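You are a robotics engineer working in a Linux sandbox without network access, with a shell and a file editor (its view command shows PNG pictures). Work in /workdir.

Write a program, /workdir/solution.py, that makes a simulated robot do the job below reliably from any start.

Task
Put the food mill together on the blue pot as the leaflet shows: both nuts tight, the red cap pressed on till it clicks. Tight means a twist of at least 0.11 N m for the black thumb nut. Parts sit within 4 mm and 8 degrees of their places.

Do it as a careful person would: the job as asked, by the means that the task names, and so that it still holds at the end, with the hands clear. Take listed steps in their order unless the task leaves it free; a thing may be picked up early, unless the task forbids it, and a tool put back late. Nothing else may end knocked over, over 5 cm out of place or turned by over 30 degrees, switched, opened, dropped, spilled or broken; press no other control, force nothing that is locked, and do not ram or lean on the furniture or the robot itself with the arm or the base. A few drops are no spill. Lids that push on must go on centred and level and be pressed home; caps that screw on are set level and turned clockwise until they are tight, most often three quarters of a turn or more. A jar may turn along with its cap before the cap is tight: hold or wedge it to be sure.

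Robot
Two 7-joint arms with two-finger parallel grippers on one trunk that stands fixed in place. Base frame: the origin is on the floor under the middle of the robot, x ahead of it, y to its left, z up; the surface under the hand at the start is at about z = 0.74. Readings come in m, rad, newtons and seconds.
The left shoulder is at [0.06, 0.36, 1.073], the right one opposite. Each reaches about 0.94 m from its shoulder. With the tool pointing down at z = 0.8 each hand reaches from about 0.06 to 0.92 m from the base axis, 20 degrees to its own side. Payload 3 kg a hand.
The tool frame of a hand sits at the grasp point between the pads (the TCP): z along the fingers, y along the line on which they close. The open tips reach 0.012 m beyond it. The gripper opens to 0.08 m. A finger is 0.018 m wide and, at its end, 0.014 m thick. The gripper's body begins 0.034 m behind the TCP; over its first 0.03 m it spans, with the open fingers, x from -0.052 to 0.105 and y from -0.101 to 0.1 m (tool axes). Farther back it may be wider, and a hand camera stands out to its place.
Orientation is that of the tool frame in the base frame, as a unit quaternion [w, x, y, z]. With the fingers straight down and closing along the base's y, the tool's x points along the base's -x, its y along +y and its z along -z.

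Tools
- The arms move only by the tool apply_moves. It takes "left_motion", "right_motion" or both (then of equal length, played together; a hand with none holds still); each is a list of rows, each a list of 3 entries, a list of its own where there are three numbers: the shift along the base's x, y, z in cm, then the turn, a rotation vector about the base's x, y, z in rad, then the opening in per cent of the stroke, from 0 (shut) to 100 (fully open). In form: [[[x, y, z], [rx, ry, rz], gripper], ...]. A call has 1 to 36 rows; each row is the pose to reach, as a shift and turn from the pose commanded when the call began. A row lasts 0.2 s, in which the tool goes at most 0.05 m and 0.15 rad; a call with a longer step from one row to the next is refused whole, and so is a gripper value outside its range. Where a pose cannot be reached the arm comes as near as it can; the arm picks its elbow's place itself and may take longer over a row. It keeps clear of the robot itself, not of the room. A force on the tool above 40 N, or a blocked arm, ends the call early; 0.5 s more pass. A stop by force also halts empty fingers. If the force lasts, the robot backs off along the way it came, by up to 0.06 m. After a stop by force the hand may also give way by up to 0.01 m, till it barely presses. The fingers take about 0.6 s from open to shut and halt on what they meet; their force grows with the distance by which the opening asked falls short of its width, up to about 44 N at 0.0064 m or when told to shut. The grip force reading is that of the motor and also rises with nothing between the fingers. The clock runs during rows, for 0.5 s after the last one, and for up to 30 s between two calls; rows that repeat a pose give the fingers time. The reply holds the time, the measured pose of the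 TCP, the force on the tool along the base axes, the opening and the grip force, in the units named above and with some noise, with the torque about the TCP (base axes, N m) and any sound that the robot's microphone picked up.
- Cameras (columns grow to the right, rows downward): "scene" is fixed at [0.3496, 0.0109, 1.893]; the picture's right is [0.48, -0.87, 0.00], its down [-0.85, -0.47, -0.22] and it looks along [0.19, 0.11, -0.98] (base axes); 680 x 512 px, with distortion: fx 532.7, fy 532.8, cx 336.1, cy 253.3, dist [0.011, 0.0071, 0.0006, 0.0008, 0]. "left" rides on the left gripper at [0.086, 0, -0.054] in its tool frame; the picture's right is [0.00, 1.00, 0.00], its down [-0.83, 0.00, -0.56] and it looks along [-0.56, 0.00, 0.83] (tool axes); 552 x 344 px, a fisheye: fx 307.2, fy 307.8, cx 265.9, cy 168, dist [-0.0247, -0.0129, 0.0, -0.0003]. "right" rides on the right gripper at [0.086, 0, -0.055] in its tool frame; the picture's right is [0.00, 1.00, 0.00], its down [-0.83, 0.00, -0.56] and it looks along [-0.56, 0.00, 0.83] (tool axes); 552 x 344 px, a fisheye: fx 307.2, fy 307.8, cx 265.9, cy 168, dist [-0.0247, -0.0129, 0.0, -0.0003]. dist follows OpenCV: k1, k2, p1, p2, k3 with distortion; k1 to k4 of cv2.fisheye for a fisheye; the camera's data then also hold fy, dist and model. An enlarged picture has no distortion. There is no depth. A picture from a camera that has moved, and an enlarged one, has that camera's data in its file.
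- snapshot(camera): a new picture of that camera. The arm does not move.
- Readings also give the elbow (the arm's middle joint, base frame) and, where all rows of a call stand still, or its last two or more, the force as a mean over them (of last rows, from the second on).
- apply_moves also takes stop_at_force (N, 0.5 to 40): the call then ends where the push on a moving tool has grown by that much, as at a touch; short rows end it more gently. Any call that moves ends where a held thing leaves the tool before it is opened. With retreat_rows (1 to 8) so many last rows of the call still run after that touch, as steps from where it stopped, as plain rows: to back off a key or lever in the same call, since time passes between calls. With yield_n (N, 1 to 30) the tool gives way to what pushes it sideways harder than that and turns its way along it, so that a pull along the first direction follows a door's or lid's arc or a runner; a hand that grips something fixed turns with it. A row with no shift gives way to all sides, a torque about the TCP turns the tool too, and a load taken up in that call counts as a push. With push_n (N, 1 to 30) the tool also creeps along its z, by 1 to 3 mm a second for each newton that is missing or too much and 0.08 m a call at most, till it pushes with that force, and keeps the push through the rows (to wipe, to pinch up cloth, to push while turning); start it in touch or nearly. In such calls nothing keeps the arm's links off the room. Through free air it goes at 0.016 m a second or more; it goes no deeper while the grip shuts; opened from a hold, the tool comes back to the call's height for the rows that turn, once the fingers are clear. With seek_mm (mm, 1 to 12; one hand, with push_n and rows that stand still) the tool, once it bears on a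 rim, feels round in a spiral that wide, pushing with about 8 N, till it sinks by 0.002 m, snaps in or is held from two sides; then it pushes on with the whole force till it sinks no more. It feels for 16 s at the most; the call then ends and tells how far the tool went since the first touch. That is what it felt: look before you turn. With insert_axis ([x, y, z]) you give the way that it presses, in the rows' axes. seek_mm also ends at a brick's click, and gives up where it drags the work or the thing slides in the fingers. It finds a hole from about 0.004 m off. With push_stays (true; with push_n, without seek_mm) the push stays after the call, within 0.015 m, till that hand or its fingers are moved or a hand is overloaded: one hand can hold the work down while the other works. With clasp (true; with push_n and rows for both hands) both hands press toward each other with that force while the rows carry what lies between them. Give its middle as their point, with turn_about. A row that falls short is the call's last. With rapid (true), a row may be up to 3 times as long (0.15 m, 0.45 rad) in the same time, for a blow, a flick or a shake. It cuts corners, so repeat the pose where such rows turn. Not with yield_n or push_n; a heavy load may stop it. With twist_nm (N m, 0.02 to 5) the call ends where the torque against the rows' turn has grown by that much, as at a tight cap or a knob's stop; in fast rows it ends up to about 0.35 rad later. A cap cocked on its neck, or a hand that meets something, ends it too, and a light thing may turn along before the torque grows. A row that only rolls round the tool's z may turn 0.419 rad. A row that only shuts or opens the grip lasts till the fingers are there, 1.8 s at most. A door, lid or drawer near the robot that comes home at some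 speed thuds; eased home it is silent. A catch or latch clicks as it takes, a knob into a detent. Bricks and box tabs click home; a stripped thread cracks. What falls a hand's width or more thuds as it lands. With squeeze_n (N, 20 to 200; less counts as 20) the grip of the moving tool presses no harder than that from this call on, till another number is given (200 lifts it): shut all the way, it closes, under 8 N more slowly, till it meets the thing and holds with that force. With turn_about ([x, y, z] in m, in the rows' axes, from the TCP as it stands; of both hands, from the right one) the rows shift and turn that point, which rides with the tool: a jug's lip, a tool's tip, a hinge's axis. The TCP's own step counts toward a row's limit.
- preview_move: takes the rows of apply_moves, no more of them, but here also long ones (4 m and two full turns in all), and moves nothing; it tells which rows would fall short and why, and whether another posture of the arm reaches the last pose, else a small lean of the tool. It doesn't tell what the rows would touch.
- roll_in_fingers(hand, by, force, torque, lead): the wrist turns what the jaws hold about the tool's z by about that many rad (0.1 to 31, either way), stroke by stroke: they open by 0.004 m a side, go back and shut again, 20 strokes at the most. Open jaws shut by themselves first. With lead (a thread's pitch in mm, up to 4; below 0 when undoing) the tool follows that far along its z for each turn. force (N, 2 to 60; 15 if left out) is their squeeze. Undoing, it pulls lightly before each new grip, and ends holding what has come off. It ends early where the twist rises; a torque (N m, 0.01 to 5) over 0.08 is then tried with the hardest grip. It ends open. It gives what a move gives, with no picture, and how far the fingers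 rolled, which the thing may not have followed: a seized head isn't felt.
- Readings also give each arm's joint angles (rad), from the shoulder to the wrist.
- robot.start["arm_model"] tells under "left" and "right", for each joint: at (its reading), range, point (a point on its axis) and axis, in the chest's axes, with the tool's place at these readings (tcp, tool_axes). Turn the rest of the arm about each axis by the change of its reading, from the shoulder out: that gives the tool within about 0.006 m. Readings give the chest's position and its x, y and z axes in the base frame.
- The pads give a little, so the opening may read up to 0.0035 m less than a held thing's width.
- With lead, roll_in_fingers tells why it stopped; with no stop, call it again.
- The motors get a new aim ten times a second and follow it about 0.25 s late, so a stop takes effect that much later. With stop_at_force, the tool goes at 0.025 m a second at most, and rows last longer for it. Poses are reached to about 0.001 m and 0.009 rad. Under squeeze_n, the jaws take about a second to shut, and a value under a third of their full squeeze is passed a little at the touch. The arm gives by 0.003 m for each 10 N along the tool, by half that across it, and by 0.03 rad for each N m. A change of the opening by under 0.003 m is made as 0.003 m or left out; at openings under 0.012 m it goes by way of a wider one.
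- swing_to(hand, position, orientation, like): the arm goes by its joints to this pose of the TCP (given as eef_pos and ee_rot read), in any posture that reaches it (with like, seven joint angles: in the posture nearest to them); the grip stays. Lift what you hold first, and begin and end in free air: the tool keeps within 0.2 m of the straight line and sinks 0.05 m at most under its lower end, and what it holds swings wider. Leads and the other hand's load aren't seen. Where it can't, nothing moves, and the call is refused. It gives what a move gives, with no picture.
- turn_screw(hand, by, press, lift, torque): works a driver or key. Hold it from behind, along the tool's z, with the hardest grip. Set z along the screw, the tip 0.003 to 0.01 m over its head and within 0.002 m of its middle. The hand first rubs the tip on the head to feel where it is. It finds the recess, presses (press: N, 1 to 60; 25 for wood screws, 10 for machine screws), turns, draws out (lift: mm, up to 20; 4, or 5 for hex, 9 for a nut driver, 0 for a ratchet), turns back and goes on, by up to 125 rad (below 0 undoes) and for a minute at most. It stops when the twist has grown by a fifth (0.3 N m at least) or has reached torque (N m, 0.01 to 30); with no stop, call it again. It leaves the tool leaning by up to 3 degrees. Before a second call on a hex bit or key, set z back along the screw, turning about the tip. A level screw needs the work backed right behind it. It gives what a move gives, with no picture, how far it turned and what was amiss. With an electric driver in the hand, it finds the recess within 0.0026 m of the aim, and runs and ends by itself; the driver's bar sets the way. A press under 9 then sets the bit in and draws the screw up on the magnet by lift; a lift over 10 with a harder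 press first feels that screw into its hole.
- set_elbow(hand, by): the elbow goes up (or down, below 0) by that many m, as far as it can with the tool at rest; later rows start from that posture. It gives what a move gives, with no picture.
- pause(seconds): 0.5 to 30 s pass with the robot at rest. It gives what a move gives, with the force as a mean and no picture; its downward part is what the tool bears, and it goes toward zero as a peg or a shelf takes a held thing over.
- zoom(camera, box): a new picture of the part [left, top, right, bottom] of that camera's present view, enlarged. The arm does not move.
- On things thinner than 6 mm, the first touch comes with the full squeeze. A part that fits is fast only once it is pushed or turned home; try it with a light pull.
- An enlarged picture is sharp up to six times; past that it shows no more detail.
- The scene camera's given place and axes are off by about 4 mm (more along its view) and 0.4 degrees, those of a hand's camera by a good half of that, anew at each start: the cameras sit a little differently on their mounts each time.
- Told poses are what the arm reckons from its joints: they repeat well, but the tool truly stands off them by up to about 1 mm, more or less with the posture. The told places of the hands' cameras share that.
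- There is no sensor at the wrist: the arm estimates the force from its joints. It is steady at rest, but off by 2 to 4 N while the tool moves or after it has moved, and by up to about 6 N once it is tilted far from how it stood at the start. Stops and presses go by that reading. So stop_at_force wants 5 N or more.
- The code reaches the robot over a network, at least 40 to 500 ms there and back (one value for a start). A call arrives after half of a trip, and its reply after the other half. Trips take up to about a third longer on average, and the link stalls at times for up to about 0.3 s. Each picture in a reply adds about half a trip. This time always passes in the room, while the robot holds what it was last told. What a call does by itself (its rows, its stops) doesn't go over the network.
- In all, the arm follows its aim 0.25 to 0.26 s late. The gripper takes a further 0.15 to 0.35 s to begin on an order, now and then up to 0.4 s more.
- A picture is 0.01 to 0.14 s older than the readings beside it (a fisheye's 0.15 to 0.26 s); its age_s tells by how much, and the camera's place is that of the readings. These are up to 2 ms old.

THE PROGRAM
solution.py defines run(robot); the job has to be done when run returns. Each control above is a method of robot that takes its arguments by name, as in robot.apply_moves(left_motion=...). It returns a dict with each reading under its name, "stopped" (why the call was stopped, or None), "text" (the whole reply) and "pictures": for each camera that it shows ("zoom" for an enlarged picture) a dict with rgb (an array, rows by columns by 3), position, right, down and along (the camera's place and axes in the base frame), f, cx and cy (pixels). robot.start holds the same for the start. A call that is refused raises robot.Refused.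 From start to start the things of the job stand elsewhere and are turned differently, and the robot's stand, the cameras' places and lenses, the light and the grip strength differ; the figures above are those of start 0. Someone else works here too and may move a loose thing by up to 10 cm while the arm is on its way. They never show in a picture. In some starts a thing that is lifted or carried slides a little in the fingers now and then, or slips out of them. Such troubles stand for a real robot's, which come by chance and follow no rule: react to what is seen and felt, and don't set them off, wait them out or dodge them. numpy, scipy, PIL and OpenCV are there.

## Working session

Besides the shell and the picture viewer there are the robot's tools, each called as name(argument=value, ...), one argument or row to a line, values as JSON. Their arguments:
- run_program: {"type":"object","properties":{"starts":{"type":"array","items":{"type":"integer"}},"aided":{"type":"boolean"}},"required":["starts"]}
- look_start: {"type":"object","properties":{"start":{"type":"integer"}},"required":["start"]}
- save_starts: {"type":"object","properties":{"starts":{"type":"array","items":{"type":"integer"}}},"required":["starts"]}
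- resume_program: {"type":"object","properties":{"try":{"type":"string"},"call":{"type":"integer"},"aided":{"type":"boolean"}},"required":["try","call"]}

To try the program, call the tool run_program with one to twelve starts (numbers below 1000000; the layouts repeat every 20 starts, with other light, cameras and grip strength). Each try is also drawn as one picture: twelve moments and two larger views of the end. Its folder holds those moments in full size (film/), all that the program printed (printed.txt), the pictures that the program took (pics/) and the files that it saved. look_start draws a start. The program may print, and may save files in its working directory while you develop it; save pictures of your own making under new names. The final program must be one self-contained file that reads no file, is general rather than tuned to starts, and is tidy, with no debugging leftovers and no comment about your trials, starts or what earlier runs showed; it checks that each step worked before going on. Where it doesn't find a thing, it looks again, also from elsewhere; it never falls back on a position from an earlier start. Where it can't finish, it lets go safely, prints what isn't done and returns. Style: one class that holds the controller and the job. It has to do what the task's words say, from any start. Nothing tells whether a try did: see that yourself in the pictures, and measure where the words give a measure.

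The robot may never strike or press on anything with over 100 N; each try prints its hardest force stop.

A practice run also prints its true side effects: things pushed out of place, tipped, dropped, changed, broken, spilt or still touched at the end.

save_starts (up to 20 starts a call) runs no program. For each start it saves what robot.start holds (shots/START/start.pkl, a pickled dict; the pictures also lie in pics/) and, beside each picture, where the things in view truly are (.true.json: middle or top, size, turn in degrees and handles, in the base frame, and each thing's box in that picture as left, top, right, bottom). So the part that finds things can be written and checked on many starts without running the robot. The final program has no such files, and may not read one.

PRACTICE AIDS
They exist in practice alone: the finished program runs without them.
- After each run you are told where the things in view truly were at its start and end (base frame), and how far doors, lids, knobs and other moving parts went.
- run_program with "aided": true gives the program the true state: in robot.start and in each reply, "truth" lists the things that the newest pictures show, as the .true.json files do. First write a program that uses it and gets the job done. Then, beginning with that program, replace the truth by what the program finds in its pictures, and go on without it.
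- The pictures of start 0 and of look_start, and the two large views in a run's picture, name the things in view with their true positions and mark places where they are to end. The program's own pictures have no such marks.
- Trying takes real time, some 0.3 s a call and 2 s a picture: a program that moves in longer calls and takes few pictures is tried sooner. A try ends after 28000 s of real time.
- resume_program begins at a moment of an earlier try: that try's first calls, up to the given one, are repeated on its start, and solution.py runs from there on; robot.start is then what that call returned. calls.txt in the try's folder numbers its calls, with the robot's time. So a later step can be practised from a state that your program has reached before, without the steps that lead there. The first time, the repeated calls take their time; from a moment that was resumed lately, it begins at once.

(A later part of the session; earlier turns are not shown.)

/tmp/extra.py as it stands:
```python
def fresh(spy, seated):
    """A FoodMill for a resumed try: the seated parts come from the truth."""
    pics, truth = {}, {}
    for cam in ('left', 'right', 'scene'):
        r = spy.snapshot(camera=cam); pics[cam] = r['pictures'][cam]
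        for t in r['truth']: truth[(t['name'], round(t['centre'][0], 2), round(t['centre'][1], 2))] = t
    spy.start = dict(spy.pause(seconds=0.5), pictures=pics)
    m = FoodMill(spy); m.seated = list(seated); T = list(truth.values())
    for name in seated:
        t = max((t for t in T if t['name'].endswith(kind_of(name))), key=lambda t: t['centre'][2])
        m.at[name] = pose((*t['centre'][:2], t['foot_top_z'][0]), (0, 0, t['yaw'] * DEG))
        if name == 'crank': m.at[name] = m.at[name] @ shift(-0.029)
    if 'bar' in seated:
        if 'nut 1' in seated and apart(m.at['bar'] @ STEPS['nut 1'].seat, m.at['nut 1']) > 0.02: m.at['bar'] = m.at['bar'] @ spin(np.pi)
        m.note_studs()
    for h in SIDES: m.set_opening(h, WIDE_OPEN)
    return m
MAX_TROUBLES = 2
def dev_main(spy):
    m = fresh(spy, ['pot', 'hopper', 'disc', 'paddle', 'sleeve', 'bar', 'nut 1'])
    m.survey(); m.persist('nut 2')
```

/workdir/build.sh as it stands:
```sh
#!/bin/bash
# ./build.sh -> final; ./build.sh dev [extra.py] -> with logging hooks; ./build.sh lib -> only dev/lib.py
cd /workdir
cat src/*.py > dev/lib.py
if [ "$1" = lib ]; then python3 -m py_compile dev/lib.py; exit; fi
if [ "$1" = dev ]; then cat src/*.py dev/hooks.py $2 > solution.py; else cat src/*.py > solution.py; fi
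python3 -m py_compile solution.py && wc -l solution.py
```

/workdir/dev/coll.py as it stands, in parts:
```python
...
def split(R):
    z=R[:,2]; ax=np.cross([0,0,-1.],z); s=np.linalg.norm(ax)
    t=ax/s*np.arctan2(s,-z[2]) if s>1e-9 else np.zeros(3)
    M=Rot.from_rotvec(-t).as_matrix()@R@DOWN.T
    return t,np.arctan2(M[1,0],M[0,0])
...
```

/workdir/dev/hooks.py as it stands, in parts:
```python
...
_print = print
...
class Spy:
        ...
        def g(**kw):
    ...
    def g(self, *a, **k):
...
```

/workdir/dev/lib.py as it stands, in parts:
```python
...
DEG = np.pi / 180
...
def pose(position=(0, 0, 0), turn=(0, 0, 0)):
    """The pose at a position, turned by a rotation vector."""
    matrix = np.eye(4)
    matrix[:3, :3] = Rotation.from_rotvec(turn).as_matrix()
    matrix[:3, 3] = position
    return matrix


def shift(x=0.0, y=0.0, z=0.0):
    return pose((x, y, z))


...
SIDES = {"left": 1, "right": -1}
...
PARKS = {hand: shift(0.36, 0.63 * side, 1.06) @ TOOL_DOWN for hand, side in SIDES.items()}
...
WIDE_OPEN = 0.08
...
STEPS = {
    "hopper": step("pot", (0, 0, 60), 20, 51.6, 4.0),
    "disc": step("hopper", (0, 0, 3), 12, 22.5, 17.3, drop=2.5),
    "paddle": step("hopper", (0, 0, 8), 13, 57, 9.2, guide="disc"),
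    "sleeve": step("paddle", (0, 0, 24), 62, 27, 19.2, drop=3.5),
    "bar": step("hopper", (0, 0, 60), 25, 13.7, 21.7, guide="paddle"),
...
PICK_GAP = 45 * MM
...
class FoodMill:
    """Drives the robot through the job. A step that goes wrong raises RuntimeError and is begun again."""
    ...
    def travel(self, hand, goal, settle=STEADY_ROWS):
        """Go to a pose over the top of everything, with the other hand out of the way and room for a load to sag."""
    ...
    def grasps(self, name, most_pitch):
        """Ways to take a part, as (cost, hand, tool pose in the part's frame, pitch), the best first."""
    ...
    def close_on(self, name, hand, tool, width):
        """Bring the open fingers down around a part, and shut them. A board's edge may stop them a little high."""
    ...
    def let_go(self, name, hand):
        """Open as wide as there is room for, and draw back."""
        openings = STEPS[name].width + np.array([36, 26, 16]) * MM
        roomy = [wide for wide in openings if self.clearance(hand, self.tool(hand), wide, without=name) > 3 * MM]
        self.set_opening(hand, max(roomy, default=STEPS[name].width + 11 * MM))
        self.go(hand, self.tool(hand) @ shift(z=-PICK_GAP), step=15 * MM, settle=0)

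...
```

run_program(
  starts=[234,189,100,105,300,301,302,303,304,305,306,307],
  aided=true,
)

```text
start 234: the program ran to its end; ended at 3 s after 1 calls; force stops 0; side effects: none; picture: runs/060_start234/film.png
truly, at the start (base frame, m): blue enamel pot middle [0.584, 0.187, 0.78], turned 166.0 degrees; mill hopper middle [0.575, 0.472, 0.788], turned 33.0 degrees; sieve disc middle [0.673, -0.085, 0.757], turned -120.0 degrees; mill paddle middle [0.354, -0.172, 0.787], turned 30.0 degrees; spacer sleeve middle [0.811, -0.04, 0.754], turned -35.0 degrees; cross bar middle [0.381, 0.493, 0.751], turned -76.0 degrees; mill crank middle [0.484, -0.091, 0.771], turned -70.0 degrees; black thumb nut middle [0.452, 0.3, 0.748], turned 119.0 degrees; black thumb nut middle [0.358, 0.132, 0.748], turned 24.0 degrees; red spindle cap middle [0.456, -0.191, 0.757], turned 93.0 degrees; hopper board middle [0.536, 0.507, 0.744], turned -89.0 degrees; food mill leaflet middle [0.91, 0.264, 0.873], turned -105.0 degrees; paddle board middle [0.53, -0.075, 0.752], turned -90.0 degrees
truly, at the end (base frame, m): blue enamel pot middle [0.584, 0.187, 0.78], turned 166.0 degrees; mill hopper middle [0.575, 0.472, 0.788], turned 33.0 degrees; sieve disc middle [0.673, -0.085, 0.757], turned -120.0 degrees; mill paddle middle [0.354, -0.172, 0.787], turned 30.0 degrees; spacer sleeve middle [0.811, -0.04, 0.754], turned -35.0 degrees; cross bar middle [0.381, 0.493, 0.751], turned -76.0 degrees; mill crank middle [0.484, -0.091, 0.771], turned -70.0 degrees; black thumb nut middle [0.452, 0.3, 0.748], turned 119.0 degrees; black thumb nut middle [0.358, 0.132, 0.748], turned 24.0 degrees; red spindle cap middle [0.456, -0.191, 0.757], turned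 93.0 degrees; hopper board middle [0.536, 0.507, 0.744], turned -89.0 degrees; food mill leaflet middle [0.91, 0.264, 0.873], turned -105.0 degrees; paddle board middle [0.53, -0.075, 0.752], turned -90.0 degrees
22.5 22.8 0.0
end t=3.4 calls=1 cpu=0 real=2

start 189: the program ran to its end; ended at 3 s after 1 calls; force stops 0; side effects: none; picture: runs/060_start189/film.png
truly, at the start (base frame, m): blue enamel pot middle [0.663, 0.233, 0.78], turned -69.0 degrees; mill hopper middle [0.642, 0.589, 0.788], turned -9.0 degrees; sieve disc middle [0.696, -0.198, 0.755], turned 99.0 degrees; mill paddle middle [0.77, 0.072, 0.789], turned -1.0 degrees; spacer sleeve middle [0.564, -0.135, 0.762], turned -108.0 degrees; cross bar middle [0.586, 0.4, 0.749], turned -171.0 degrees; mill crank middle [0.606, -0.025, 0.771], turned 69.0 degrees; black thumb nut middle [0.5, -0.04, 0.756], turned 41.0 degrees; black thumb nut middle [0.526, 0.171, 0.748], turned -66.0 degrees; red spindle cap middle [0.488, -0.102, 0.757], turned -36.0 degrees; paddle board middle [0.641, -0.041, 0.752], turned -96.0 degrees; hopper board middle [0.648, 0.552, 0.744], turned -86.0 degrees
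truly, at the end (base frame, m): blue enamel pot middle [0.663, 0.233, 0.78], turned -69.0 degrees; mill hopper middle [0.642, 0.589, 0.788], turned -9.0 degrees; sieve disc middle [0.696, -0.198, 0.755], turned 99.0 degrees; mill paddle middle [0.77, 0.072, 0.789], turned -1.0 degrees; spacer sleeve middle [0.564, -0.135, 0.762], turned -108.0 degrees; cross bar middle [0.586, 0.4, 0.749], turned -171.0 degrees; mill crank middle [0.606, -0.025, 0.771], turned 69.0 degrees; black thumb nut middle [0.5, -0.04, 0.756], turned 41.0 degrees; black thumb nut middle [0.526, 0.171, 0.748], turned -66.0 degrees; red spindle cap middle [0.488, -0.102, 0.757], turned -36.0 degrees; paddle board middle [0.641, -0.041, 0.752], turned -96.0 degrees; hopper board middle [0.648, 0.552, 0.744], turned -86.0 degrees
20.9 18.0 0.0
end t=3.3 calls=1 cpu=0 real=2

start 100: the program ran to its end; ended at 3 s after 1 calls; force stops 0; side effects: none; picture: runs/060_start100/film.png
truly, at the start (base frame, m): blue enamel pot middle [0.603, 0.143, 0.78], turned 178.0 degrees; mill hopper middle [0.636, 0.442, 0.788], turned 72.0 degrees; sieve disc middle [0.608, -0.299, 0.754], turned -3.0 degrees; mill paddle middle [0.61, 0.016, 0.786], turned -84.0 degrees; spacer sleeve middle [0.449, 0.217, 0.754], turned 34.0 degrees; cross bar middle [0.396, 0.274, 0.744], turned -88.0 degrees; mill crank middle [0.564, -0.165, 0.771], turned 103.0 degrees; black thumb nut middle [0.601, -0.408, 0.748], turned -14.0 degrees; black thumb nut middle [0.499, -0.093, 0.756], turned 73.0 degrees; red spindle cap middle [0.458, -0.013, 0.757], turned -59.0 degrees; paddle board middle [0.59, -0.142, 0.752], turned -89.0 degrees; hopper board middle [0.591, 0.406, 0.744], turned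 -89.0 degrees
truly, at the end (base frame, m): blue enamel pot middle [0.603, 0.143, 0.78], turned 178.0 degrees; mill hopper middle [0.636, 0.442, 0.788], turned 72.0 degrees; sieve disc middle [0.608, -0.299, 0.754], turned -3.0 degrees; mill paddle middle [0.61, 0.016, 0.786], turned -84.0 degrees; spacer sleeve middle [0.449, 0.217, 0.754], turned 34.0 degrees; cross bar middle [0.396, 0.274, 0.744], turned -88.0 degrees; mill crank middle [0.564, -0.165, 0.771], turned 103.0 degrees; black thumb nut middle [0.601, -0.408, 0.748], turned -14.0 degrees; black thumb nut middle [0.499, -0.093, 0.756], turned 73.0 degrees; red spindle cap middle [0.458, -0.013, 0.757], turned -59.0 degrees; paddle board middle [0.59, -0.142, 0.752], turned -89.0 degrees; hopper board middle [0.591, 0.406, 0.744], turned -89.0 degrees
28.3 31.8 0.0
end t=3.4 calls=1 cpu=0 real=2

start 105: the program ran to its end; ended at 4 s after 1 calls; force stops 0; side effects: none; picture: runs/060_start105/film.png
truly, at the start (base frame, m): blue enamel pot middle [0.673, 0.266, 0.78], turned -11.0 degrees; mill hopper middle [0.672, 0.522, 0.788], turned -95.0 degrees; sieve disc middle [0.743, -0.176, 0.757], turned -68.0 degrees; mill paddle middle [0.656, 0.082, 0.79], turned -133.0 degrees; spacer sleeve middle [0.532, 0.259, 0.754], turned 2.0 degrees; cross bar middle [0.546, 0.626, 0.752], turned -104.0 degrees; mill crank middle [0.635, -0.101, 0.771], turned 108.0 degrees; black thumb nut middle [0.458, 0.003, 0.748], turned 32.0 degrees; black thumb nut middle [0.548, 0.167, 0.748], turned -72.0 degrees; red spindle cap middle [0.788, 0.042, 0.757], turned -45.0 degrees; paddle board middle [0.661, -0.051, 0.752], turned -87.0 degrees
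truly, at the end (base frame, m): blue enamel pot middle [0.673, 0.266, 0.78], turned -11.0 degrees; mill hopper middle [0.672, 0.522, 0.788], turned -95.0 degrees; sieve disc middle [0.743, -0.176, 0.757], turned -68.0 degrees; mill paddle middle [0.656, 0.082, 0.79], turned -133.0 degrees; spacer sleeve middle [0.532, 0.259, 0.754], turned 2.0 degrees; cross bar middle [0.546, 0.626, 0.752], turned -104.0 degrees; mill crank middle [0.635, -0.101, 0.771], turned 108.0 degrees; black thumb nut middle [0.458, 0.003, 0.748], turned 32.0 degrees; black thumb nut middle [0.548, 0.167, 0.748], turned -72.0 degrees; red spindle cap middle [0.788, 0.042, 0.757], turned -45.0 degrees; paddle board middle [0.661, -0.051, 0.752], turned -87.0 degrees
21.4 21.7 0.0
end t=3.5 calls=1 cpu=0 real=2

start 300: the program ran to its end; ended at 4 s after 1 calls; force stops 0; side effects: none; picture: runs/060_start300/film.png
truly, at the start (base frame, m): blue enamel pot middle [0.603, 0.143, 0.78], turned 178.0 degrees; mill hopper middle [0.636, 0.441, 0.788], turned 72.0 degrees; sieve disc middle [0.608, -0.3, 0.754], turned -3.0 degrees; mill paddle middle [0.61, 0.015, 0.786], turned -84.0 degrees; spacer sleeve middle [0.449, 0.217, 0.754], turned 34.0 degrees; cross bar middle [0.396, 0.274, 0.744], turned -88.0 degrees; mill crank middle [0.564, -0.165, 0.771], turned 103.0 degrees; black thumb nut middle [0.601, -0.408, 0.748], turned -14.0 degrees; black thumb nut middle [0.499, -0.093, 0.756], turned 73.0 degrees; red spindle cap middle [0.458, -0.013, 0.757], turned -59.0 degrees; hopper board middle [0.591, 0.406, 0.744], turned -89.0 degrees; paddle board middle [0.59, -0.142, 0.752], turned -89.0 degrees
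truly, at the end (base frame, m): blue enamel pot middle [0.603, 0.143, 0.78], turned 178.0 degrees; mill hopper middle [0.636, 0.441, 0.788], turned 72.0 degrees; sieve disc middle [0.608, -0.3, 0.754], turned -3.0 degrees; mill paddle middle [0.61, 0.015, 0.786], turned -84.0 degrees; spacer sleeve middle [0.449, 0.217, 0.754], turned 34.0 degrees; cross bar middle [0.396, 0.274, 0.744], turned -88.0 degrees; mill crank middle [0.564, -0.165, 0.771], turned 103.0 degrees; black thumb nut middle [0.601, -0.408, 0.748], turned -14.0 degrees; black thumb nut middle [0.499, -0.093, 0.756], turned 73.0 degrees; red spindle cap middle [0.458, -0.013, 0.757], turned -59.0 degrees; hopper board middle [0.591, 0.406, 0.744], turned -89.0 degrees; paddle board middle [0.59, -0.142, 0.752], turned -89.0 degrees
26.7 25.3 0.0
end t=3.4 calls=1 cpu=0 real=2

start 301: the program ran to its end; ended at 4 s after 1 calls; force stops 0; side effects: none; picture: runs/060_start301/film.png
truly, at the start (base frame, m): blue enamel pot middle [0.645, 0.172, 0.78], turned -67.0 degrees; mill hopper middle [0.656, 0.572, 0.788], turned -85.0 degrees; sieve disc middle [0.826, -0.161, 0.757], turned 3.0 degrees; mill paddle middle [0.719, -0.028, 0.791], turned -177.0 degrees; spacer sleeve middle [0.503, 0.295, 0.754], turned 95.0 degrees; cross bar middle [0.485, 0.471, 0.752], turned -74.0 degrees; mill crank middle [0.647, -0.136, 0.771], turned 23.0 degrees; black thumb nut middle [0.529, -0.18, 0.756], turned -57.0 degrees; black thumb nut middle [0.569, -0.136, 0.756], turned -87.0 degrees; red spindle cap middle [0.744, -0.221, 0.757], turned 110.0 degrees; paddle board middle [0.671, -0.116, 0.752], turned -88.0 degrees; hopper board middle [0.611, 0.568, 0.744], turned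 -85.0 degrees; food mill leaflet middle [0.93, 0.269, 0.873], turned -98.0 degrees
truly, at the end (base frame, m): blue enamel pot middle [0.645, 0.172, 0.78], turned -67.0 degrees; mill hopper middle [0.656, 0.572, 0.788], turned -85.0 degrees; sieve disc middle [0.826, -0.161, 0.757], turned 3.0 degrees; mill paddle middle [0.719, -0.028, 0.791], turned -177.0 degrees; spacer sleeve middle [0.503, 0.295, 0.754], turned 95.0 degrees; cross bar middle [0.485, 0.471, 0.752], turned -74.0 degrees; mill crank middle [0.647, -0.136, 0.771], turned 23.0 degrees; black thumb nut middle [0.529, -0.18, 0.756], turned -57.0 degrees; black thumb nut middle [0.569, -0.136, 0.756], turned -87.0 degrees; red spindle cap middle [0.744, -0.221, 0.757], turned 110.0 degrees; paddle board middle [0.671, -0.116, 0.752], turned -88.0 degrees; hopper board middle [0.611, 0.568, 0.744], turned -85.0 degrees; food mill leaflet middle [0.93, 0.269, 0.873], turned -98.0 degrees
26.6 24.4 0.0
end t=3.3 calls=1 cpu=0 real=2

start 302: the program ran to its end; ended at 4 s after 1 calls; force stops 0; side effects: none; picture: runs/060_start302/film.png
truly, at the start (base frame, m): blue enamel pot middle [0.562, 0.066, 0.78], turned 9.0 degrees; mill hopper middle [0.603, 0.318, 0.788], turned 90.0 degrees; sieve disc middle [0.668, -0.31, 0.757], turned 165.0 degrees; mill paddle middle [0.723, -0.007, 0.783], turned 81.0 degrees; spacer sleeve middle [0.432, 0.026, 0.754], turned 110.0 degrees; cross bar middle [0.445, 0.425, 0.752], turned 87.0 degrees; mill crank middle [0.543, -0.214, 0.771], turned -143.0 degrees; black thumb nut middle [0.537, -0.407, 0.748], turned -135.0 degrees; black thumb nut middle [0.436, -0.413, 0.748], turned 22.0 degrees; red spindle cap middle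 [0.511, -0.319, 0.757], turned -104.0 degrees; paddle board middle [0.58, -0.225, 0.752], turned -90.0 degrees
truly, at the end (base frame, m): blue enamel pot middle [0.562, 0.066, 0.78], turned 9.0 degrees; mill hopper middle [0.603, 0.318, 0.788], turned 90.0 degrees; sieve disc middle [0.668, -0.31, 0.757], turned 165.0 degrees; mill paddle middle [0.723, -0.007, 0.783], turned 81.0 degrees; spacer sleeve middle [0.432, 0.026, 0.754], turned 110.0 degrees; cross bar middle [0.445, 0.425, 0.752], turned 87.0 degrees; mill crank middle [0.543, -0.214, 0.771], turned -143.0 degrees; black thumb nut middle [0.537, -0.407, 0.748], turned -135.0 degrees; black thumb nut middle [0.436, -0.413, 0.748], turned 22.0 degrees; red spindle cap middle [0.511, -0.319, 0.757], turned -104.0 degrees; paddle board middle [0.58, -0.225, 0.752], turned -90.0 degrees
20.4 17.9 0.0
end t=3.5 calls=1 cpu=0 real=2

start 303: the program ran to its end; ended at 4 s after 1 calls; force stops 0; side effects: none; picture: runs/060_start303/film.png
truly, at the start (base frame, m): blue enamel pot middle [0.595, 0.044, 0.78], turned 170.0 degrees; mill hopper middle [0.571, 0.424, 0.788], turned 68.0 degrees; sieve disc middle [0.684, -0.339, 0.756], turned 116.0 degrees; mill paddle middle [0.465, -0.125, 0.791], turned 115.0 degrees; spacer sleeve middle [0.795, -0.176, 0.754], turned -50.0 degrees; cross bar middle [0.4, 0.299, 0.752], turned -81.0 degrees; mill crank middle [0.506, -0.241, 0.771], turned 153.0 degrees; black thumb nut middle [0.566, -0.312, 0.756], turned -35.0 degrees; black thumb nut middle [0.391, 0.036, 0.748], turned -154.0 degrees; red spindle cap middle [0.502, -0.317, 0.757], turned -102.0 degrees; hopper board middle [0.521, 0.381, 0.744], turned -85.0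 degrees; food mill leaflet middle [0.892, 0.102, 0.873], turned -81.0 degrees; paddle board middle [0.53, -0.225, 0.752], turned -90.0 degrees
truly, at the end (base frame, m): blue enamel pot middle [0.595, 0.044, 0.78], turned 170.0 degrees; mill hopper middle [0.571, 0.424, 0.788], turned 68.0 degrees; sieve disc middle [0.684, -0.339, 0.756], turned 116.0 degrees; mill paddle middle [0.465, -0.125, 0.791], turned 115.0 degrees; spacer sleeve middle [0.795, -0.176, 0.754], turned -50.0 degrees; cross bar middle [0.4, 0.299, 0.752], turned -81.0 degrees; mill crank middle [0.506, -0.241, 0.771], turned 153.0 degrees; black thumb nut middle [0.566, -0.312, 0.756], turned -35.0 degrees; black thumb nut middle [0.391, 0.036, 0.748], turned -154.0 degrees; red spindle cap middle [0.502, -0.317, 0.757], turned -102.0 degrees; hopper board middle [0.521, 0.381, 0.744], turned -85.0 degrees; food mill leaflet middle [0.892, 0.102, 0.873], turned -81.0 degrees; paddle board middle [0.53, -0.225, 0.752], turned -90.0 degrees
29.3 28.0 0.0
end t=3.4 calls=1 cpu=0 real=2

start 304: the program ran to its end; ended at 3 s after 1 calls; force stops 0; side effects: none; picture: runs/060_start304/film.png
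truly, at the start (base frame, m): blue enamel pot middle [0.614, 0.187, 0.78], turned 11.0 degrees; mill hopper middle [0.576, 0.504, 0.788], turned -79.0 degrees; sieve disc middle [0.61, -0.19, 0.757], turned -90.0 degrees; mill paddle middle [0.61, -0.06, 0.794], turned -90.0 degrees; spacer sleeve middle [0.671, -0.31, 0.754], turned 52.0 degrees; cross bar middle [0.419, 0.455, 0.752], turned -102.0 degrees; mill crank middle [0.505, -0.164, 0.771], turned -90.0 degrees; black thumb nut middle [0.385, 0.128, 0.748], turned 58.0 degrees; black thumb nut middle [0.459, -0.084, 0.756], turned 37.0 degrees; red spindle cap middle [0.412, -0.153, 0.757], turned -119.0 degrees; paddle board middle [0.53, -0.125, 0.752], turned -90.0 degrees; hopper board middle [0.532, 0.495, 0.744], turned -79.0 degrees
truly, at the end (base frame, m): blue enamel pot middle [0.614, 0.187, 0.78], turned 11.0 degrees; mill hopper middle [0.576, 0.504, 0.788], turned -79.0 degrees; sieve disc middle [0.61, -0.19, 0.757], turned -90.0 degrees; mill paddle middle [0.61, -0.06, 0.794], turned -90.0 degrees; spacer sleeve middle [0.671, -0.31, 0.754], turned 52.0 degrees; cross bar middle [0.419, 0.455, 0.752], turned -102.0 degrees; mill crank middle [0.505, -0.164, 0.771], turned -90.0 degrees; black thumb nut middle [0.385, 0.128, 0.748], turned 58.0 degrees; black thumb nut middle [0.459, -0.084, 0.756], turned 37.0 degrees; red spindle cap middle [0.412, -0.153, 0.757], turned -119.0 degrees; paddle board middle [0.53, -0.125, 0.752], turned -90.0 degrees; hopper board middle [0.532, 0.495, 0.744], turned -79.0 degrees
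20.4 15.9 0.0
end t=3.2 calls=1 cpu=0 real=2

start 305: the program ran to its end; ended at 3 s after 1 calls; force stops 0; side effects: none; picture: runs/060_start305/film.png
truly, at the start (base frame, m): blue enamel pot middle [0.674, 0.266, 0.78], turned -11.0 degrees; mill hopper middle [0.673, 0.522, 0.788], turned -95.0 degrees; sieve disc middle [0.743, -0.176, 0.757], turned -68.0 degrees; mill paddle middle [0.656, 0.082, 0.79], turned -133.0 degrees; spacer sleeve middle [0.532, 0.259, 0.754], turned 2.0 degrees; cross bar middle [0.546, 0.626, 0.752], turned -104.0 degrees; mill crank middle [0.635, -0.101, 0.771], turned 108.0 degrees; black thumb nut middle [0.458, 0.003, 0.748], turned 32.0 degrees; black thumb nut middle [0.548, 0.167, 0.748], turned -72.0 degrees; red spindle cap middle [0.788, 0.042, 0.757], turned -45.0 degrees; paddle board middle [0.661, -0.051, 0.752], turned -87.0 degrees; hopper board middle [0.628, 0.526, 0.744], turned -95.0 degrees
truly, at the end (base frame, m): blue enamel pot middle [0.674, 0.266, 0.78], turned -11.0 degrees; mill hopper middle [0.673, 0.522, 0.788], turned -95.0 degrees; sieve disc middle [0.743, -0.176, 0.757], turned -68.0 degrees; mill paddle middle [0.656, 0.082, 0.79], turned -133.0 degrees; spacer sleeve middle [0.532, 0.259, 0.754], turned 2.0 degrees; cross bar middle [0.546, 0.626, 0.752], turned -104.0 degrees; mill crank middle [0.635, -0.101, 0.771], turned 108.0 degrees; black thumb nut middle [0.458, 0.003, 0.748], turned 32.0 degrees; black thumb nut middle [0.548, 0.167, 0.748], turned -72.0 degrees; red spindle cap middle [0.788, 0.042, 0.757], turned -45.0 degrees; paddle board middle [0.661, -0.051, 0.752], turned -87.0 degrees; hopper board middle [0.628, 0.526, 0.744],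 turned -95.0 degrees
16.4 13.8 0.0
end t=3.4 calls=1 cpu=0 real=2

start 306: the program ran to its end; ended at 3 s after 1 calls; force stops 0; side effects: none; picture: runs/060_start306/film.png
truly, at the start (base frame, m): blue enamel pot middle [0.565, 0.16, 0.78], turned -27.0 degrees; mill hopper middle [0.53, 0.447, 0.788], turned -115.0 degrees; sieve disc middle [0.607, -0.229, 0.757], turned 152.0 degrees; mill paddle middle [0.56, -0.06, 0.794], turned -90.0 degrees; spacer sleeve middle [0.327, 0.142, 0.754], turned -40.0 degrees; cross bar middle [0.344, 0.496, 0.752], turned 100.0 degrees; mill crank middle [0.439, -0.111, 0.771], turned -175.0 degrees; black thumb nut middle [0.308, -0.198, 0.752], turned -87.0 degrees; black thumb nut middle [0.653, -0.058, 0.748], turned 29.0 degrees; red spindle cap middle [0.569, -0.334, 0.749], turned 51.0 degrees; food mill leaflet middle [0.832, 0.17, 0.873], turned -76.0 degrees; hopper board middle [0.478, 0.472, 0.744], turned -92.0 degrees; paddle board middle [0.48, -0.125, 0.752], turned -90.0 degrees
truly, at the end (base frame, m): blue enamel pot middle [0.565, 0.16, 0.78], turned -27.0 degrees; mill hopper middle [0.53, 0.447, 0.788], turned -115.0 degrees; sieve disc middle [0.607, -0.229, 0.757], turned 152.0 degrees; mill paddle middle [0.56, -0.06, 0.794], turned -90.0 degrees; spacer sleeve middle [0.327, 0.142, 0.754], turned -40.0 degrees; cross bar middle [0.344, 0.496, 0.752], turned 100.0 degrees; mill crank middle [0.439, -0.111, 0.771], turned -175.0 degrees; black thumb nut middle [0.308, -0.198, 0.752], turned -87.0 degrees; black thumb nut middle [0.653, -0.058, 0.748], turned 29.0 degrees; red spindle cap middle [0.569, -0.334, 0.749], turned 51.0 degrees; food mill leaflet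 middle [0.832, 0.17, 0.873], turned -76.0 degrees; hopper board middle [0.478, 0.472, 0.744], turned -92.0 degrees; paddle board middle [0.48, -0.125, 0.752], turned -90.0 degrees
27.3 27.7 0.0
end t=3.4 calls=1 cpu=0 real=2

start 307: the program ran to its end; ended at 3 s after 1 calls; force stops 0; side effects: none; picture: runs/060_start307/film.png
truly, at the start (base frame, m): blue enamel pot middle [0.524, 0.163, 0.78], turned 64.0 degrees; mill hopper middle [0.525, 0.434, 0.788], turned 69.0 degrees; sieve disc middle [0.557, -0.228, 0.757], turned -144.0 degrees; mill paddle middle [0.351, -0.3, 0.782], turned 69.0 degrees; spacer sleeve middle [0.369, -0.194, 0.762], turned 149.0 degrees; cross bar middle [0.335, 0.246, 0.749], turned -85.0 degrees; mill crank middle [0.479, -0.117, 0.771], turned 155.0 degrees; black thumb nut middle [0.387, 0.098, 0.748], turned -86.0 degrees; black thumb nut middle [0.525, -0.007, 0.756], turned -63.0 degrees; red spindle cap middle [0.305, -0.083, 0.757], turned -132.0 degrees; paddle board middle [0.453, -0.129, 0.752], turned -88.0 degrees; food mill leaflet middle [0.856, 0.19, 0.873], turned -84.0 degrees; hopper board middle [0.468, 0.466, 0.744], turned -87.0 degrees
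truly, at the end (base frame, m): blue enamel pot middle [0.524, 0.163, 0.78], turned 64.0 degrees; mill hopper middle [0.525, 0.434, 0.788], turned 69.0 degrees; sieve disc middle [0.557, -0.228, 0.757], turned -144.0 degrees; mill paddle middle [0.351, -0.3, 0.782], turned 69.0 degrees; spacer sleeve middle [0.369, -0.194, 0.762], turned 149.0 degrees; cross bar middle [0.335, 0.246, 0.749], turned -85.0 degrees; mill crank middle [0.479, -0.117, 0.771], turned 155.0 degrees; black thumb nut middle [0.387, 0.098, 0.748], turned -86.0 degrees; black thumb nut middle [0.525, -0.007, 0.756], turned -63.0 degrees; red spindle cap middle [0.305, -0.083, 0.757], turned -132.0 degrees; paddle board middle [0.453, -0.129, 0.752], turned -88.0 degrees; food mill leaflet middle [0.856, 0.19, 0.873], turned -84.0 degrees; hopper board middle [0.468, 0.466, 0.744], turned -87.0 degrees
23.8 35.3 0.0
end t=3.3 calls=1 cpu=0 real=2
```

```bash
cd /workdir && ./build.sh && cmp solution.py old/solution_055.py; head -qn1 runs/060_*/printed.txt
```

```text
1612 solution.py
28.3 31.8 0.0
21.4 21.7 0.0
20.9 18.0 0.0
22.5 22.8 0.0
26.7 25.3 0.0
26.6 24.4 0.0
20.4 17.9 0.0
29.3 28.0 0.0
20.4 15.9 0.0
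16.4 13.8 0.0
27.3 27.7 0.0
23.8 35.3 0.0
```

```bash
cd /workdir && cat > /tmp/x.py <<'EOF'
def dev_main(spy):
    m = FoodMill(spy)
    T = [t for t in spy.truth if 'centre' in t]
    for t in T:
        k = t['name'].split()[-1]
        if k in ('pot', 'hopper', 'bar', 'paddle', 'disc', 'sleeve', 'cap'): m.at[k] = pose((*t['centre'][:2], t['foot_top_z'][0]), (0, 0, t['yaw'] * DEG))
    out = []
    for hand in SIDES:
        m.travel(hand, PARKS[hand], settle=0)
    for hand in SIDES:
        for name in ('hopper', 'disc', 'sleeve', 'cap', 'bar'):
            G = [g for g in m.grasps(name, 25 * DEG) if g[1] == hand] if name in m.at and name != 'hopper' else []
            if not G: continue
            m.openings[hand] = WIDE_OPEN; m.travel(hand, m.at[name] @ G[0][2] @ shift(z=-PICK_GAP))
            try: m.close_on(name, hand, m.at[name] @ G[0][2], STEPS[name].width)
            except RuntimeError: continue
            r = spy.pause(seconds=1); out.append((hand, name, r[hand + '_finger_force'])); m.let_go(name, hand); break
    _print(out)
EOF
./build.sh dev /tmp/x.py
```

```text
1714 solution.py
```

run_program(
  starts=[234,189,100,302,303,304,305,307],
  aided=true,
)

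```text
start 234: the program ran to its end; ended at 47 s after 19 calls; force stops 0; side effects: none; picture: runs/061_start234/film.png
truly, at the start (base frame, m): blue enamel pot middle [0.584, 0.187, 0.78], turned 166.0 degrees; mill hopper middle [0.575, 0.472, 0.788], turned 33.0 degrees; sieve disc middle [0.673, -0.085, 0.757], turned -120.0 degrees; mill paddle middle [0.354, -0.172, 0.787], turned 30.0 degrees; spacer sleeve middle [0.811, -0.04, 0.754], turned -35.0 degrees; cross bar middle [0.381, 0.493, 0.751], turned -76.0 degrees; mill crank middle [0.484, -0.091, 0.771], turned -70.0 degrees; black thumb nut middle [0.452, 0.3, 0.748], turned 119.0 degrees; black thumb nut middle [0.358, 0.132, 0.748], turned 24.0 degrees; red spindle cap middle [0.456, -0.191, 0.757], turned 93.0 degrees; hopper board middle [0.536, 0.507, 0.744], turned -89.0 degrees; food mill leaflet middle [0.91, 0.264, 0.873], turned -105.0 degrees; paddle board middle [0.53, -0.075, 0.752], turned -90.0 degrees
truly, at the end (base frame, m): blue enamel pot middle [0.584, 0.187, 0.78], turned 166.0 degrees; mill hopper middle [0.575, 0.472, 0.788], turned 33.0 degrees; sieve disc middle [0.673, -0.085, 0.757], turned -129.0 degrees; mill paddle middle [0.354, -0.172, 0.787], turned 30.0 degrees; spacer sleeve middle [0.811, -0.04, 0.754], turned -35.0 degrees; cross bar middle [0.381, 0.493, 0.751], turned -76.0 degrees; mill crank middle [0.484, -0.091, 0.771], turned -70.0 degrees; black thumb nut middle [0.452, 0.3, 0.748], turned 119.0 degrees; black thumb nut middle [0.358, 0.132, 0.748], turned 24.0 degrees; red spindle cap middle [0.456, -0.191, 0.757], turned 93.0 degrees; paddle board middle [0.53, -0.075, 0.752], turned -90.0 degrees; fresh pasta sheet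 middle [1.005, -0.14, 0.768], its own corners [[0.939, -0.044, 0.766], [0.939, -0.234, 0.766], [1.069, -0.231, 0.767], [1.069, -0.047, 0.767]], 100% lying open; pasta board middle [1.005, -0.14, 0.754], turned -90.0 degrees; hopper board middle [0.536, 0.507, 0.744], turned -89.0 degrees; food mill leaflet middle [0.91, 0.264, 0.873], turned -105.0 degrees
[('left', 'disc', 30.8), ('right', 'disc', 30.9)]
end t=46.7 calls=19 cpu=2 real=42

start 189: the program ran to its end; ended at 77 s after 31 calls; force stops 0; side effects: none; picture: runs/061_start189/film.png
truly, at the start (base frame, m): blue enamel pot middle [0.663, 0.233, 0.78], turned -69.0 degrees; mill hopper middle [0.642, 0.589, 0.788], turned -9.0 degrees; sieve disc middle [0.696, -0.198, 0.755], turned 99.0 degrees; mill paddle middle [0.77, 0.072, 0.789], turned -1.0 degrees; spacer sleeve middle [0.564, -0.135, 0.762], turned -108.0 degrees; cross bar middle [0.586, 0.4, 0.749], turned -171.0 degrees; mill crank middle [0.606, -0.025, 0.771], turned 69.0 degrees; black thumb nut middle [0.5, -0.04, 0.756], turned 41.0 degrees; black thumb nut middle [0.526, 0.171, 0.748], turned -66.0 degrees; red spindle cap middle [0.488, -0.102, 0.757], turned -36.0 degrees; paddle board middle [0.641, -0.041, 0.752], turned -96.0 degrees; hopper board middle [0.648, 0.552, 0.744], turned -86.0 degrees
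truly, at the end (base frame, m): blue enamel pot middle [0.663, 0.233, 0.78], turned -69.0 degrees; mill hopper middle [0.642, 0.589, 0.788], turned -9.0 degrees; sieve disc middle [0.695, -0.171, 0.757], turned 101.0 degrees; mill paddle middle [0.77, 0.072, 0.789], turned -1.0 degrees; spacer sleeve middle [0.563, -0.135, 0.762], turned -109.0 degrees; cross bar middle [0.586, 0.4, 0.749], turned -171.0 degrees; mill crank middle [0.606, -0.025, 0.771], turned 69.0 degrees; black thumb nut middle [0.5, -0.04, 0.756], turned 41.0 degrees; black thumb nut middle [0.526, 0.171, 0.748], turned -66.0 degrees; red spindle cap middle [0.488, -0.102, 0.757], turned -36.0 degrees; paddle board middle [0.641, -0.041, 0.752], turned -96.0 degrees; hopper board middle [0.648, 0.552, 0.744], turned -86.0 degrees
[('left', 'sleeve', 29.7), ('right', 'sleeve', 29.1)]
end t=77.1 calls=31 cpu=5 real=65

start 100: the program ran to its end; ended at 42 s after 17 calls; force stops 0; side effects: none; picture: runs/061_start100/film.png
truly, at the start (base frame, m): blue enamel pot middle [0.603, 0.143, 0.78], turned 178.0 degrees; mill hopper middle [0.636, 0.442, 0.788], turned 72.0 degrees; sieve disc middle [0.608, -0.299, 0.754], turned -3.0 degrees; mill paddle middle [0.61, 0.016, 0.786], turned -84.0 degrees; spacer sleeve middle [0.449, 0.217, 0.754], turned 34.0 degrees; cross bar middle [0.396, 0.274, 0.744], turned -88.0 degrees; mill crank middle [0.564, -0.165, 0.771], turned 103.0 degrees; black thumb nut middle [0.601, -0.408, 0.748], turned -14.0 degrees; black thumb nut middle [0.499, -0.093, 0.756], turned 73.0 degrees; red spindle cap middle [0.458, -0.013, 0.757], turned -59.0 degrees; paddle board middle [0.59, -0.142, 0.752], turned -89.0 degrees; hopper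 board middle [0.591, 0.406, 0.744], turned -89.0 degrees
truly, at the end (base frame, m): blue enamel pot middle [0.603, 0.143, 0.78], turned 178.0 degrees; mill hopper middle [0.636, 0.442, 0.788], turned 72.0 degrees; sieve disc middle [0.606, -0.3, 0.754], turned -9.0 degrees; mill paddle middle [0.61, 0.016, 0.786], turned -84.0 degrees; spacer sleeve middle [0.449, 0.216, 0.754], turned 33.0 degrees; cross bar middle [0.396, 0.274, 0.744], turned -88.0 degrees; mill crank middle [0.564, -0.165, 0.771], turned 103.0 degrees; black thumb nut middle [0.601, -0.408, 0.748], turned -14.0 degrees; black thumb nut middle [0.499, -0.093, 0.756], turned 73.0 degrees; red spindle cap middle [0.458, -0.013, 0.757], turned -59.0 degrees; paddle board middle [0.59, -0.142, 0.752], turned -89.0 degrees
[('left', 'sleeve', 42.0), ('right', 'disc', 42.0)]
end t=41.9 calls=17 cpu=5 real=39

start 302: the program ran to its end; ended at 52 s after 20 calls; force stops 0; side effects: none; picture: runs/061_start302/film.png
truly, at the start (base frame, m): blue enamel pot middle [0.562, 0.066, 0.78], turned 9.0 degrees; mill hopper middle [0.603, 0.318, 0.788], turned 90.0 degrees; sieve disc middle [0.668, -0.31, 0.757], turned 165.0 degrees; mill paddle middle [0.723, -0.007, 0.783], turned 81.0 degrees; spacer sleeve middle [0.432, 0.026, 0.754], turned 110.0 degrees; cross bar middle [0.445, 0.425, 0.752], turned 87.0 degrees; mill crank middle [0.543, -0.214, 0.771], turned -143.0 degrees; black thumb nut middle [0.537, -0.407, 0.748], turned -135.0 degrees; black thumb nut middle [0.436, -0.413, 0.748], turned 22.0 degrees; red spindle cap middle [0.511, -0.319, 0.757], turned -104.0 degrees; paddle board middle [0.58, -0.225, 0.752], turned -90.0 degrees
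truly, at the end (base frame, m): blue enamel pot middle [0.562, 0.066, 0.78], turned 9.0 degrees; mill hopper middle [0.603, 0.318, 0.788], turned 90.0 degrees; sieve disc middle [0.668, -0.31, 0.757], turned 165.0 degrees; mill paddle middle [0.723, -0.007, 0.783], turned 81.0 degrees; spacer sleeve middle [0.432, 0.026, 0.754], turned 110.0 degrees; cross bar middle [0.445, 0.425, 0.752], turned 87.0 degrees; mill crank middle [0.543, -0.214, 0.771], turned -143.0 degrees; black thumb nut middle [0.537, -0.407, 0.748], turned -135.0 degrees; black thumb nut middle [0.436, -0.413, 0.748], turned 22.0 degrees; red spindle cap middle [0.511, -0.319, 0.757], turned -104.0 degrees; paddle board middle [0.58, -0.225, 0.752], turned -90.0 degrees; fresh pasta sheet middle [1.055, -0.29, 0.768], its own corners [[0.989, -0.195, 0.766], [0.989, -0.385, 0.766], [1.119, -0.382, 0.767], [1.119, -0.198, 0.767]], 100% lying open; pasta board middle [1.055, -0.29, 0.754], turned -90.0 degrees
[('left', 'sleeve', 26.1), ('right', 'disc', 25.8)]
end t=51.6 calls=20 cpu=4 real=46

start 303: the program ran to its end; ended at 58 s after 24 calls; force stops 0; side effects: none; picture: runs/061_start303/film.png
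truly, at the start (base frame, m): blue enamel pot middle [0.595, 0.044, 0.78], turned 170.0 degrees; mill hopper middle [0.571, 0.424, 0.788], turned 68.0 degrees; sieve disc middle [0.684, -0.339, 0.756], turned 116.0 degrees; mill paddle middle [0.465, -0.125, 0.791], turned 115.0 degrees; spacer sleeve middle [0.795, -0.176, 0.754], turned -50.0 degrees; cross bar middle [0.4, 0.299, 0.752], turned -81.0 degrees; mill crank middle [0.506, -0.241, 0.771], turned 153.0 degrees; black thumb nut middle [0.566, -0.312, 0.756], turned -35.0 degrees; black thumb nut middle [0.391, 0.036, 0.748], turned -154.0 degrees; red spindle cap middle [0.502, -0.317, 0.757], turned -102.0 degrees; hopper board middle [0.521, 0.381, 0.744], turned -85.0 degrees; food mill leaflet middle [0.892, 0.102, 0.873], turned -81.0 degrees; paddle board middle [0.53, -0.225, 0.752], turned -90.0 degrees
truly, at the end (base frame, m): blue enamel pot middle [0.595, 0.044, 0.78], turned 170.0 degrees; mill hopper middle [0.571, 0.424, 0.788], turned 68.0 degrees; sieve disc middle [0.679, -0.332, 0.757], turned 120.0 degrees; mill paddle middle [0.458, -0.12, 0.79], turned 115.0 degrees; spacer sleeve middle [0.795, -0.176, 0.754], turned -51.0 degrees; cross bar middle [0.4, 0.299, 0.752], turned -81.0 degrees; mill crank middle [0.506, -0.241, 0.771], turned 153.0 degrees; black thumb nut middle [0.566, -0.312, 0.756], turned -35.0 degrees; black thumb nut middle [0.391, 0.036, 0.748], turned -154.0 degrees; red spindle cap middle [0.502, -0.317, 0.757], turned -102.0 degrees; fresh pasta sheet middle [1.005, -0.29, 0.768], its own corners [[0.939, -0.194, 0.766], [0.939, -0.384, 0.766], [1.069, -0.381, 0.767], [1.069, -0.197, 0.767]], 100% lying open; pasta board middle [1.005, -0.29, 0.754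], turned -90.0 degrees; paddle board middle [0.53, -0.225, 0.752], turned -90.0 degrees; food mill leaflet middle [0.892, 0.102, 0.873], turned -81.0 degrees; hopper board middle [0.521, 0.381, 0.744], turned -85.0 degrees
[('left', 'bar', 38.1), ('right', 'sleeve', 37.6)]
end t=57.6 calls=24 cpu=5 real=51

start 304: the program ran to its end; ended at 47 s after 18 calls; force stops 0; side effects: none; picture: runs/061_start304/film.png
truly, at the start (base frame, m): blue enamel pot middle [0.614, 0.187, 0.78], turned 11.0 degrees; mill hopper middle [0.576, 0.504, 0.788], turned -79.0 degrees; sieve disc middle [0.61, -0.19, 0.757], turned -90.0 degrees; mill paddle middle [0.61, -0.06, 0.794], turned -90.0 degrees; spacer sleeve middle [0.671, -0.31, 0.754], turned 52.0 degrees; cross bar middle [0.419, 0.455, 0.752], turned -102.0 degrees; mill crank middle [0.505, -0.164, 0.771], turned -90.0 degrees; black thumb nut middle [0.385, 0.128, 0.748], turned 58.0 degrees; black thumb nut middle [0.459, -0.084, 0.756], turned 37.0 degrees; red spindle cap middle [0.412, -0.153, 0.757], turned -119.0 degrees; paddle board middle [0.53, -0.125, 0.752], turned -90.0 degrees; hopper board middle [0.532, 0.495, 0.744], turned -79.0 degrees
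truly, at the end (base frame, m): blue enamel pot middle [0.614, 0.187, 0.78], turned 11.0 degrees; mill hopper middle [0.576, 0.504, 0.788], turned -79.0 degrees; sieve disc middle [0.61, -0.19, 0.757], turned -98.0 degrees; mill paddle middle [0.61, -0.06, 0.794], turned -90.0 degrees; spacer sleeve middle [0.671, -0.31, 0.754], turned 52.0 degrees; cross bar middle [0.419, 0.455, 0.752], turned -102.0 degrees; mill crank middle [0.505, -0.164, 0.771], turned -90.0 degrees; black thumb nut middle [0.385, 0.128, 0.748], turned 58.0 degrees; black thumb nut middle [0.459, -0.084, 0.756], turned 37.0 degrees; red spindle cap middle [0.412, -0.153, 0.757], turned -119.0 degrees; paddle board middle [0.53, -0.125, 0.752], turned -90.0 degrees; hopper board middle [0.532, 0.495, 0.744], turned -79.0 degrees; fresh pasta sheet middle [1.005, -0.19, 0.768], its own corners [[0.939, -0.094, 0.766], [0.939, -0.284, 0.766], [1.069, -0.281, 0.767], [1.069, -0.097, 0.767]], 100% lying open; pasta board middle [1.005, -0.19, 0.754], turned -90.0 degrees
[('left', 'disc', 26.1), ('right', 'disc', 25.3)]
end t=47.0 calls=18 cpu=3 real=41

start 305: the program ran to its end; ended at 43 s after 17 calls; force stops 0; side effects: none; picture: runs/061_start305/film.png
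truly, at the start (base frame, m): blue enamel pot middle [0.674, 0.266, 0.78], turned -11.0 degrees; mill hopper middle [0.673, 0.522, 0.788], turned -95.0 degrees; sieve disc middle [0.743, -0.176, 0.757], turned -68.0 degrees; mill paddle middle [0.656, 0.082, 0.79], turned -133.0 degrees; spacer sleeve middle [0.532, 0.259, 0.754], turned 2.0 degrees; cross bar middle [0.546, 0.626, 0.752], turned -104.0 degrees; mill crank middle [0.635, -0.101, 0.771], turned 108.0 degrees; black thumb nut middle [0.458, 0.003, 0.748], turned 32.0 degrees; black thumb nut middle [0.548, 0.167, 0.748], turned -72.0 degrees; red spindle cap middle [0.788, 0.042, 0.757], turned -45.0 degrees; paddle board middle [0.661, -0.051, 0.752], turned -87.0 degrees; hopper board middle [0.628, 0.526, 0.744], turned -95.0 degrees
truly, at the end (base frame, m): blue enamel pot middle [0.674, 0.266, 0.78], turned -11.0 degrees; mill hopper middle [0.673, 0.522, 0.788], turned -95.0 degrees; sieve disc middle [0.743, -0.176, 0.757], turned -68.0 degrees; mill paddle middle [0.656, 0.082, 0.79], turned -133.0 degrees; spacer sleeve middle [0.532, 0.258, 0.754], turned 2.0 degrees; cross bar middle [0.546, 0.626, 0.752], turned -104.0 degrees; mill crank middle [0.635, -0.101, 0.771], turned 108.0 degrees; black thumb nut middle [0.458, 0.003, 0.748], turned 32.0 degrees; black thumb nut middle [0.548, 0.167, 0.748], turned -72.0 degrees; red spindle cap middle [0.788, 0.042, 0.757], turned -45.0 degrees; paddle board middle [0.661, -0.051, 0.752], turned -87.0 degrees; fresh pasta sheet middle [1.105, -0.14, 0.768], its own corners [[1.039, -0.045, 0.766], [1.039, -0.235, 0.766], [1.169, -0.232, 0.767], [1.169, -0.048, 0.767]], 100% lying open; pasta board middle [1.105, -0.14, 0.754], turned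 -90.0 degrees; hopper board middle [0.628, 0.526, 0.744], turned -95.0 degrees
[('left', 'sleeve', 20.6), ('right', 'disc', 21.1)]
end t=42.5 calls=17 cpu=4 real=39

start 307: the program ran to its end; ended at 48 s after 18 calls; force stops 0; side effects: none; picture: runs/061_start307/film.png
truly, at the start (base frame, m): blue enamel pot middle [0.524, 0.163, 0.78], turned 64.0 degrees; mill hopper middle [0.525, 0.434, 0.788], turned 69.0 degrees; sieve disc middle [0.557, -0.228, 0.757], turned -144.0 degrees; mill paddle middle [0.351, -0.3, 0.782], turned 69.0 degrees; spacer sleeve middle [0.369, -0.194, 0.762], turned 149.0 degrees; cross bar middle [0.335, 0.246, 0.749], turned -85.0 degrees; mill crank middle [0.479, -0.117, 0.771], turned 155.0 degrees; black thumb nut middle [0.387, 0.098, 0.748], turned -86.0 degrees; black thumb nut middle [0.525, -0.007, 0.756], turned -63.0 degrees; red spindle cap middle [0.305, -0.083, 0.757], turned -132.0 degrees; paddle board middle [0.453, -0.129, 0.752], turned -88.0 degrees; food mill leaflet middle [0.856, 0.19, 0.873], turned -84.0 degrees; hopper board middle [0.468, 0.466, 0.744], turned -87.0 degrees
truly, at the end (base frame, m): blue enamel pot middle [0.524, 0.163, 0.78], turned 64.0 degrees; mill hopper middle [0.525, 0.434, 0.788], turned 69.0 degrees; sieve disc middle [0.557, -0.228, 0.757], turned -144.0 degrees; mill paddle middle [0.351, -0.3, 0.782], turned 69.0 degrees; spacer sleeve middle [0.369, -0.194, 0.762], turned 149.0 degrees; cross bar middle [0.335, 0.246, 0.749], turned -85.0 degrees; mill crank middle [0.479, -0.117, 0.771], turned 155.0 degrees; black thumb nut middle [0.387, 0.098, 0.748], turned -86.0 degrees; black thumb nut middle [0.525, -0.007, 0.756], turned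 -63.0 degrees; red spindle cap middle [0.305, -0.083, 0.757], turned -132.0 degrees; paddle board middle [0.453, -0.129, 0.752], turned -88.0 degrees; hopper board middle [0.468, 0.466, 0.744], turned -87.0 degrees; fresh pasta sheet middle [0.955, -0.19, 0.768], its own corners [[0.889, -0.095, 0.766], [0.889, -0.285, 0.766], [1.019, -0.282, 0.767], [1.019, -0.098, 0.767]], 100% lying open; pasta board middle [0.955, -0.19, 0.754], turned -90.0 degrees
[('left', 'disc', 44.8), ('right', 'disc', 44.7)]
end t=47.9 calls=18 cpu=2 real=38
```

```bash
cd /workdir && ./build.sh && cmp solution.py old/solution_055.py; head -n1 runs/061_*/printed.txt
```

```text
1612 solution.py
==> runs/061_start100/printed.txt <==
[('left', 'sleeve', 42.0), ('right', 'disc', 42.0)]

==> runs/061_start189/printed.txt <==
[('left', 'sleeve', 29.7), ('right', 'sleeve', 29.1)]

==> runs/061_start234/printed.txt <==
[('left', 'disc', 30.8), ('right', 'disc', 30.9)]

==> runs/061_start302/printed.txt <==
[('left', 'sleeve', 26.1), ('right', 'disc', 25.8)]

==> runs/061_start303/printed.txt <==
[('left', 'bar', 38.1), ('right', 'sleeve', 37.6)]

==> runs/061_start304/printed.txt <==
[('left', 'disc', 26.1), ('right', 'disc', 25.3)]

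==> runs/061_start305/printed.txt <==
[('left', 'sleeve', 20.6), ('right', 'disc', 21.1)]

==> runs/061_start307/printed.txt <==
[('left', 'disc', 44.8), ('right', 'disc', 44.7)]
```

```bash
cd /workdir; ./build.sh dev
```

```text
1696 solution.py
```

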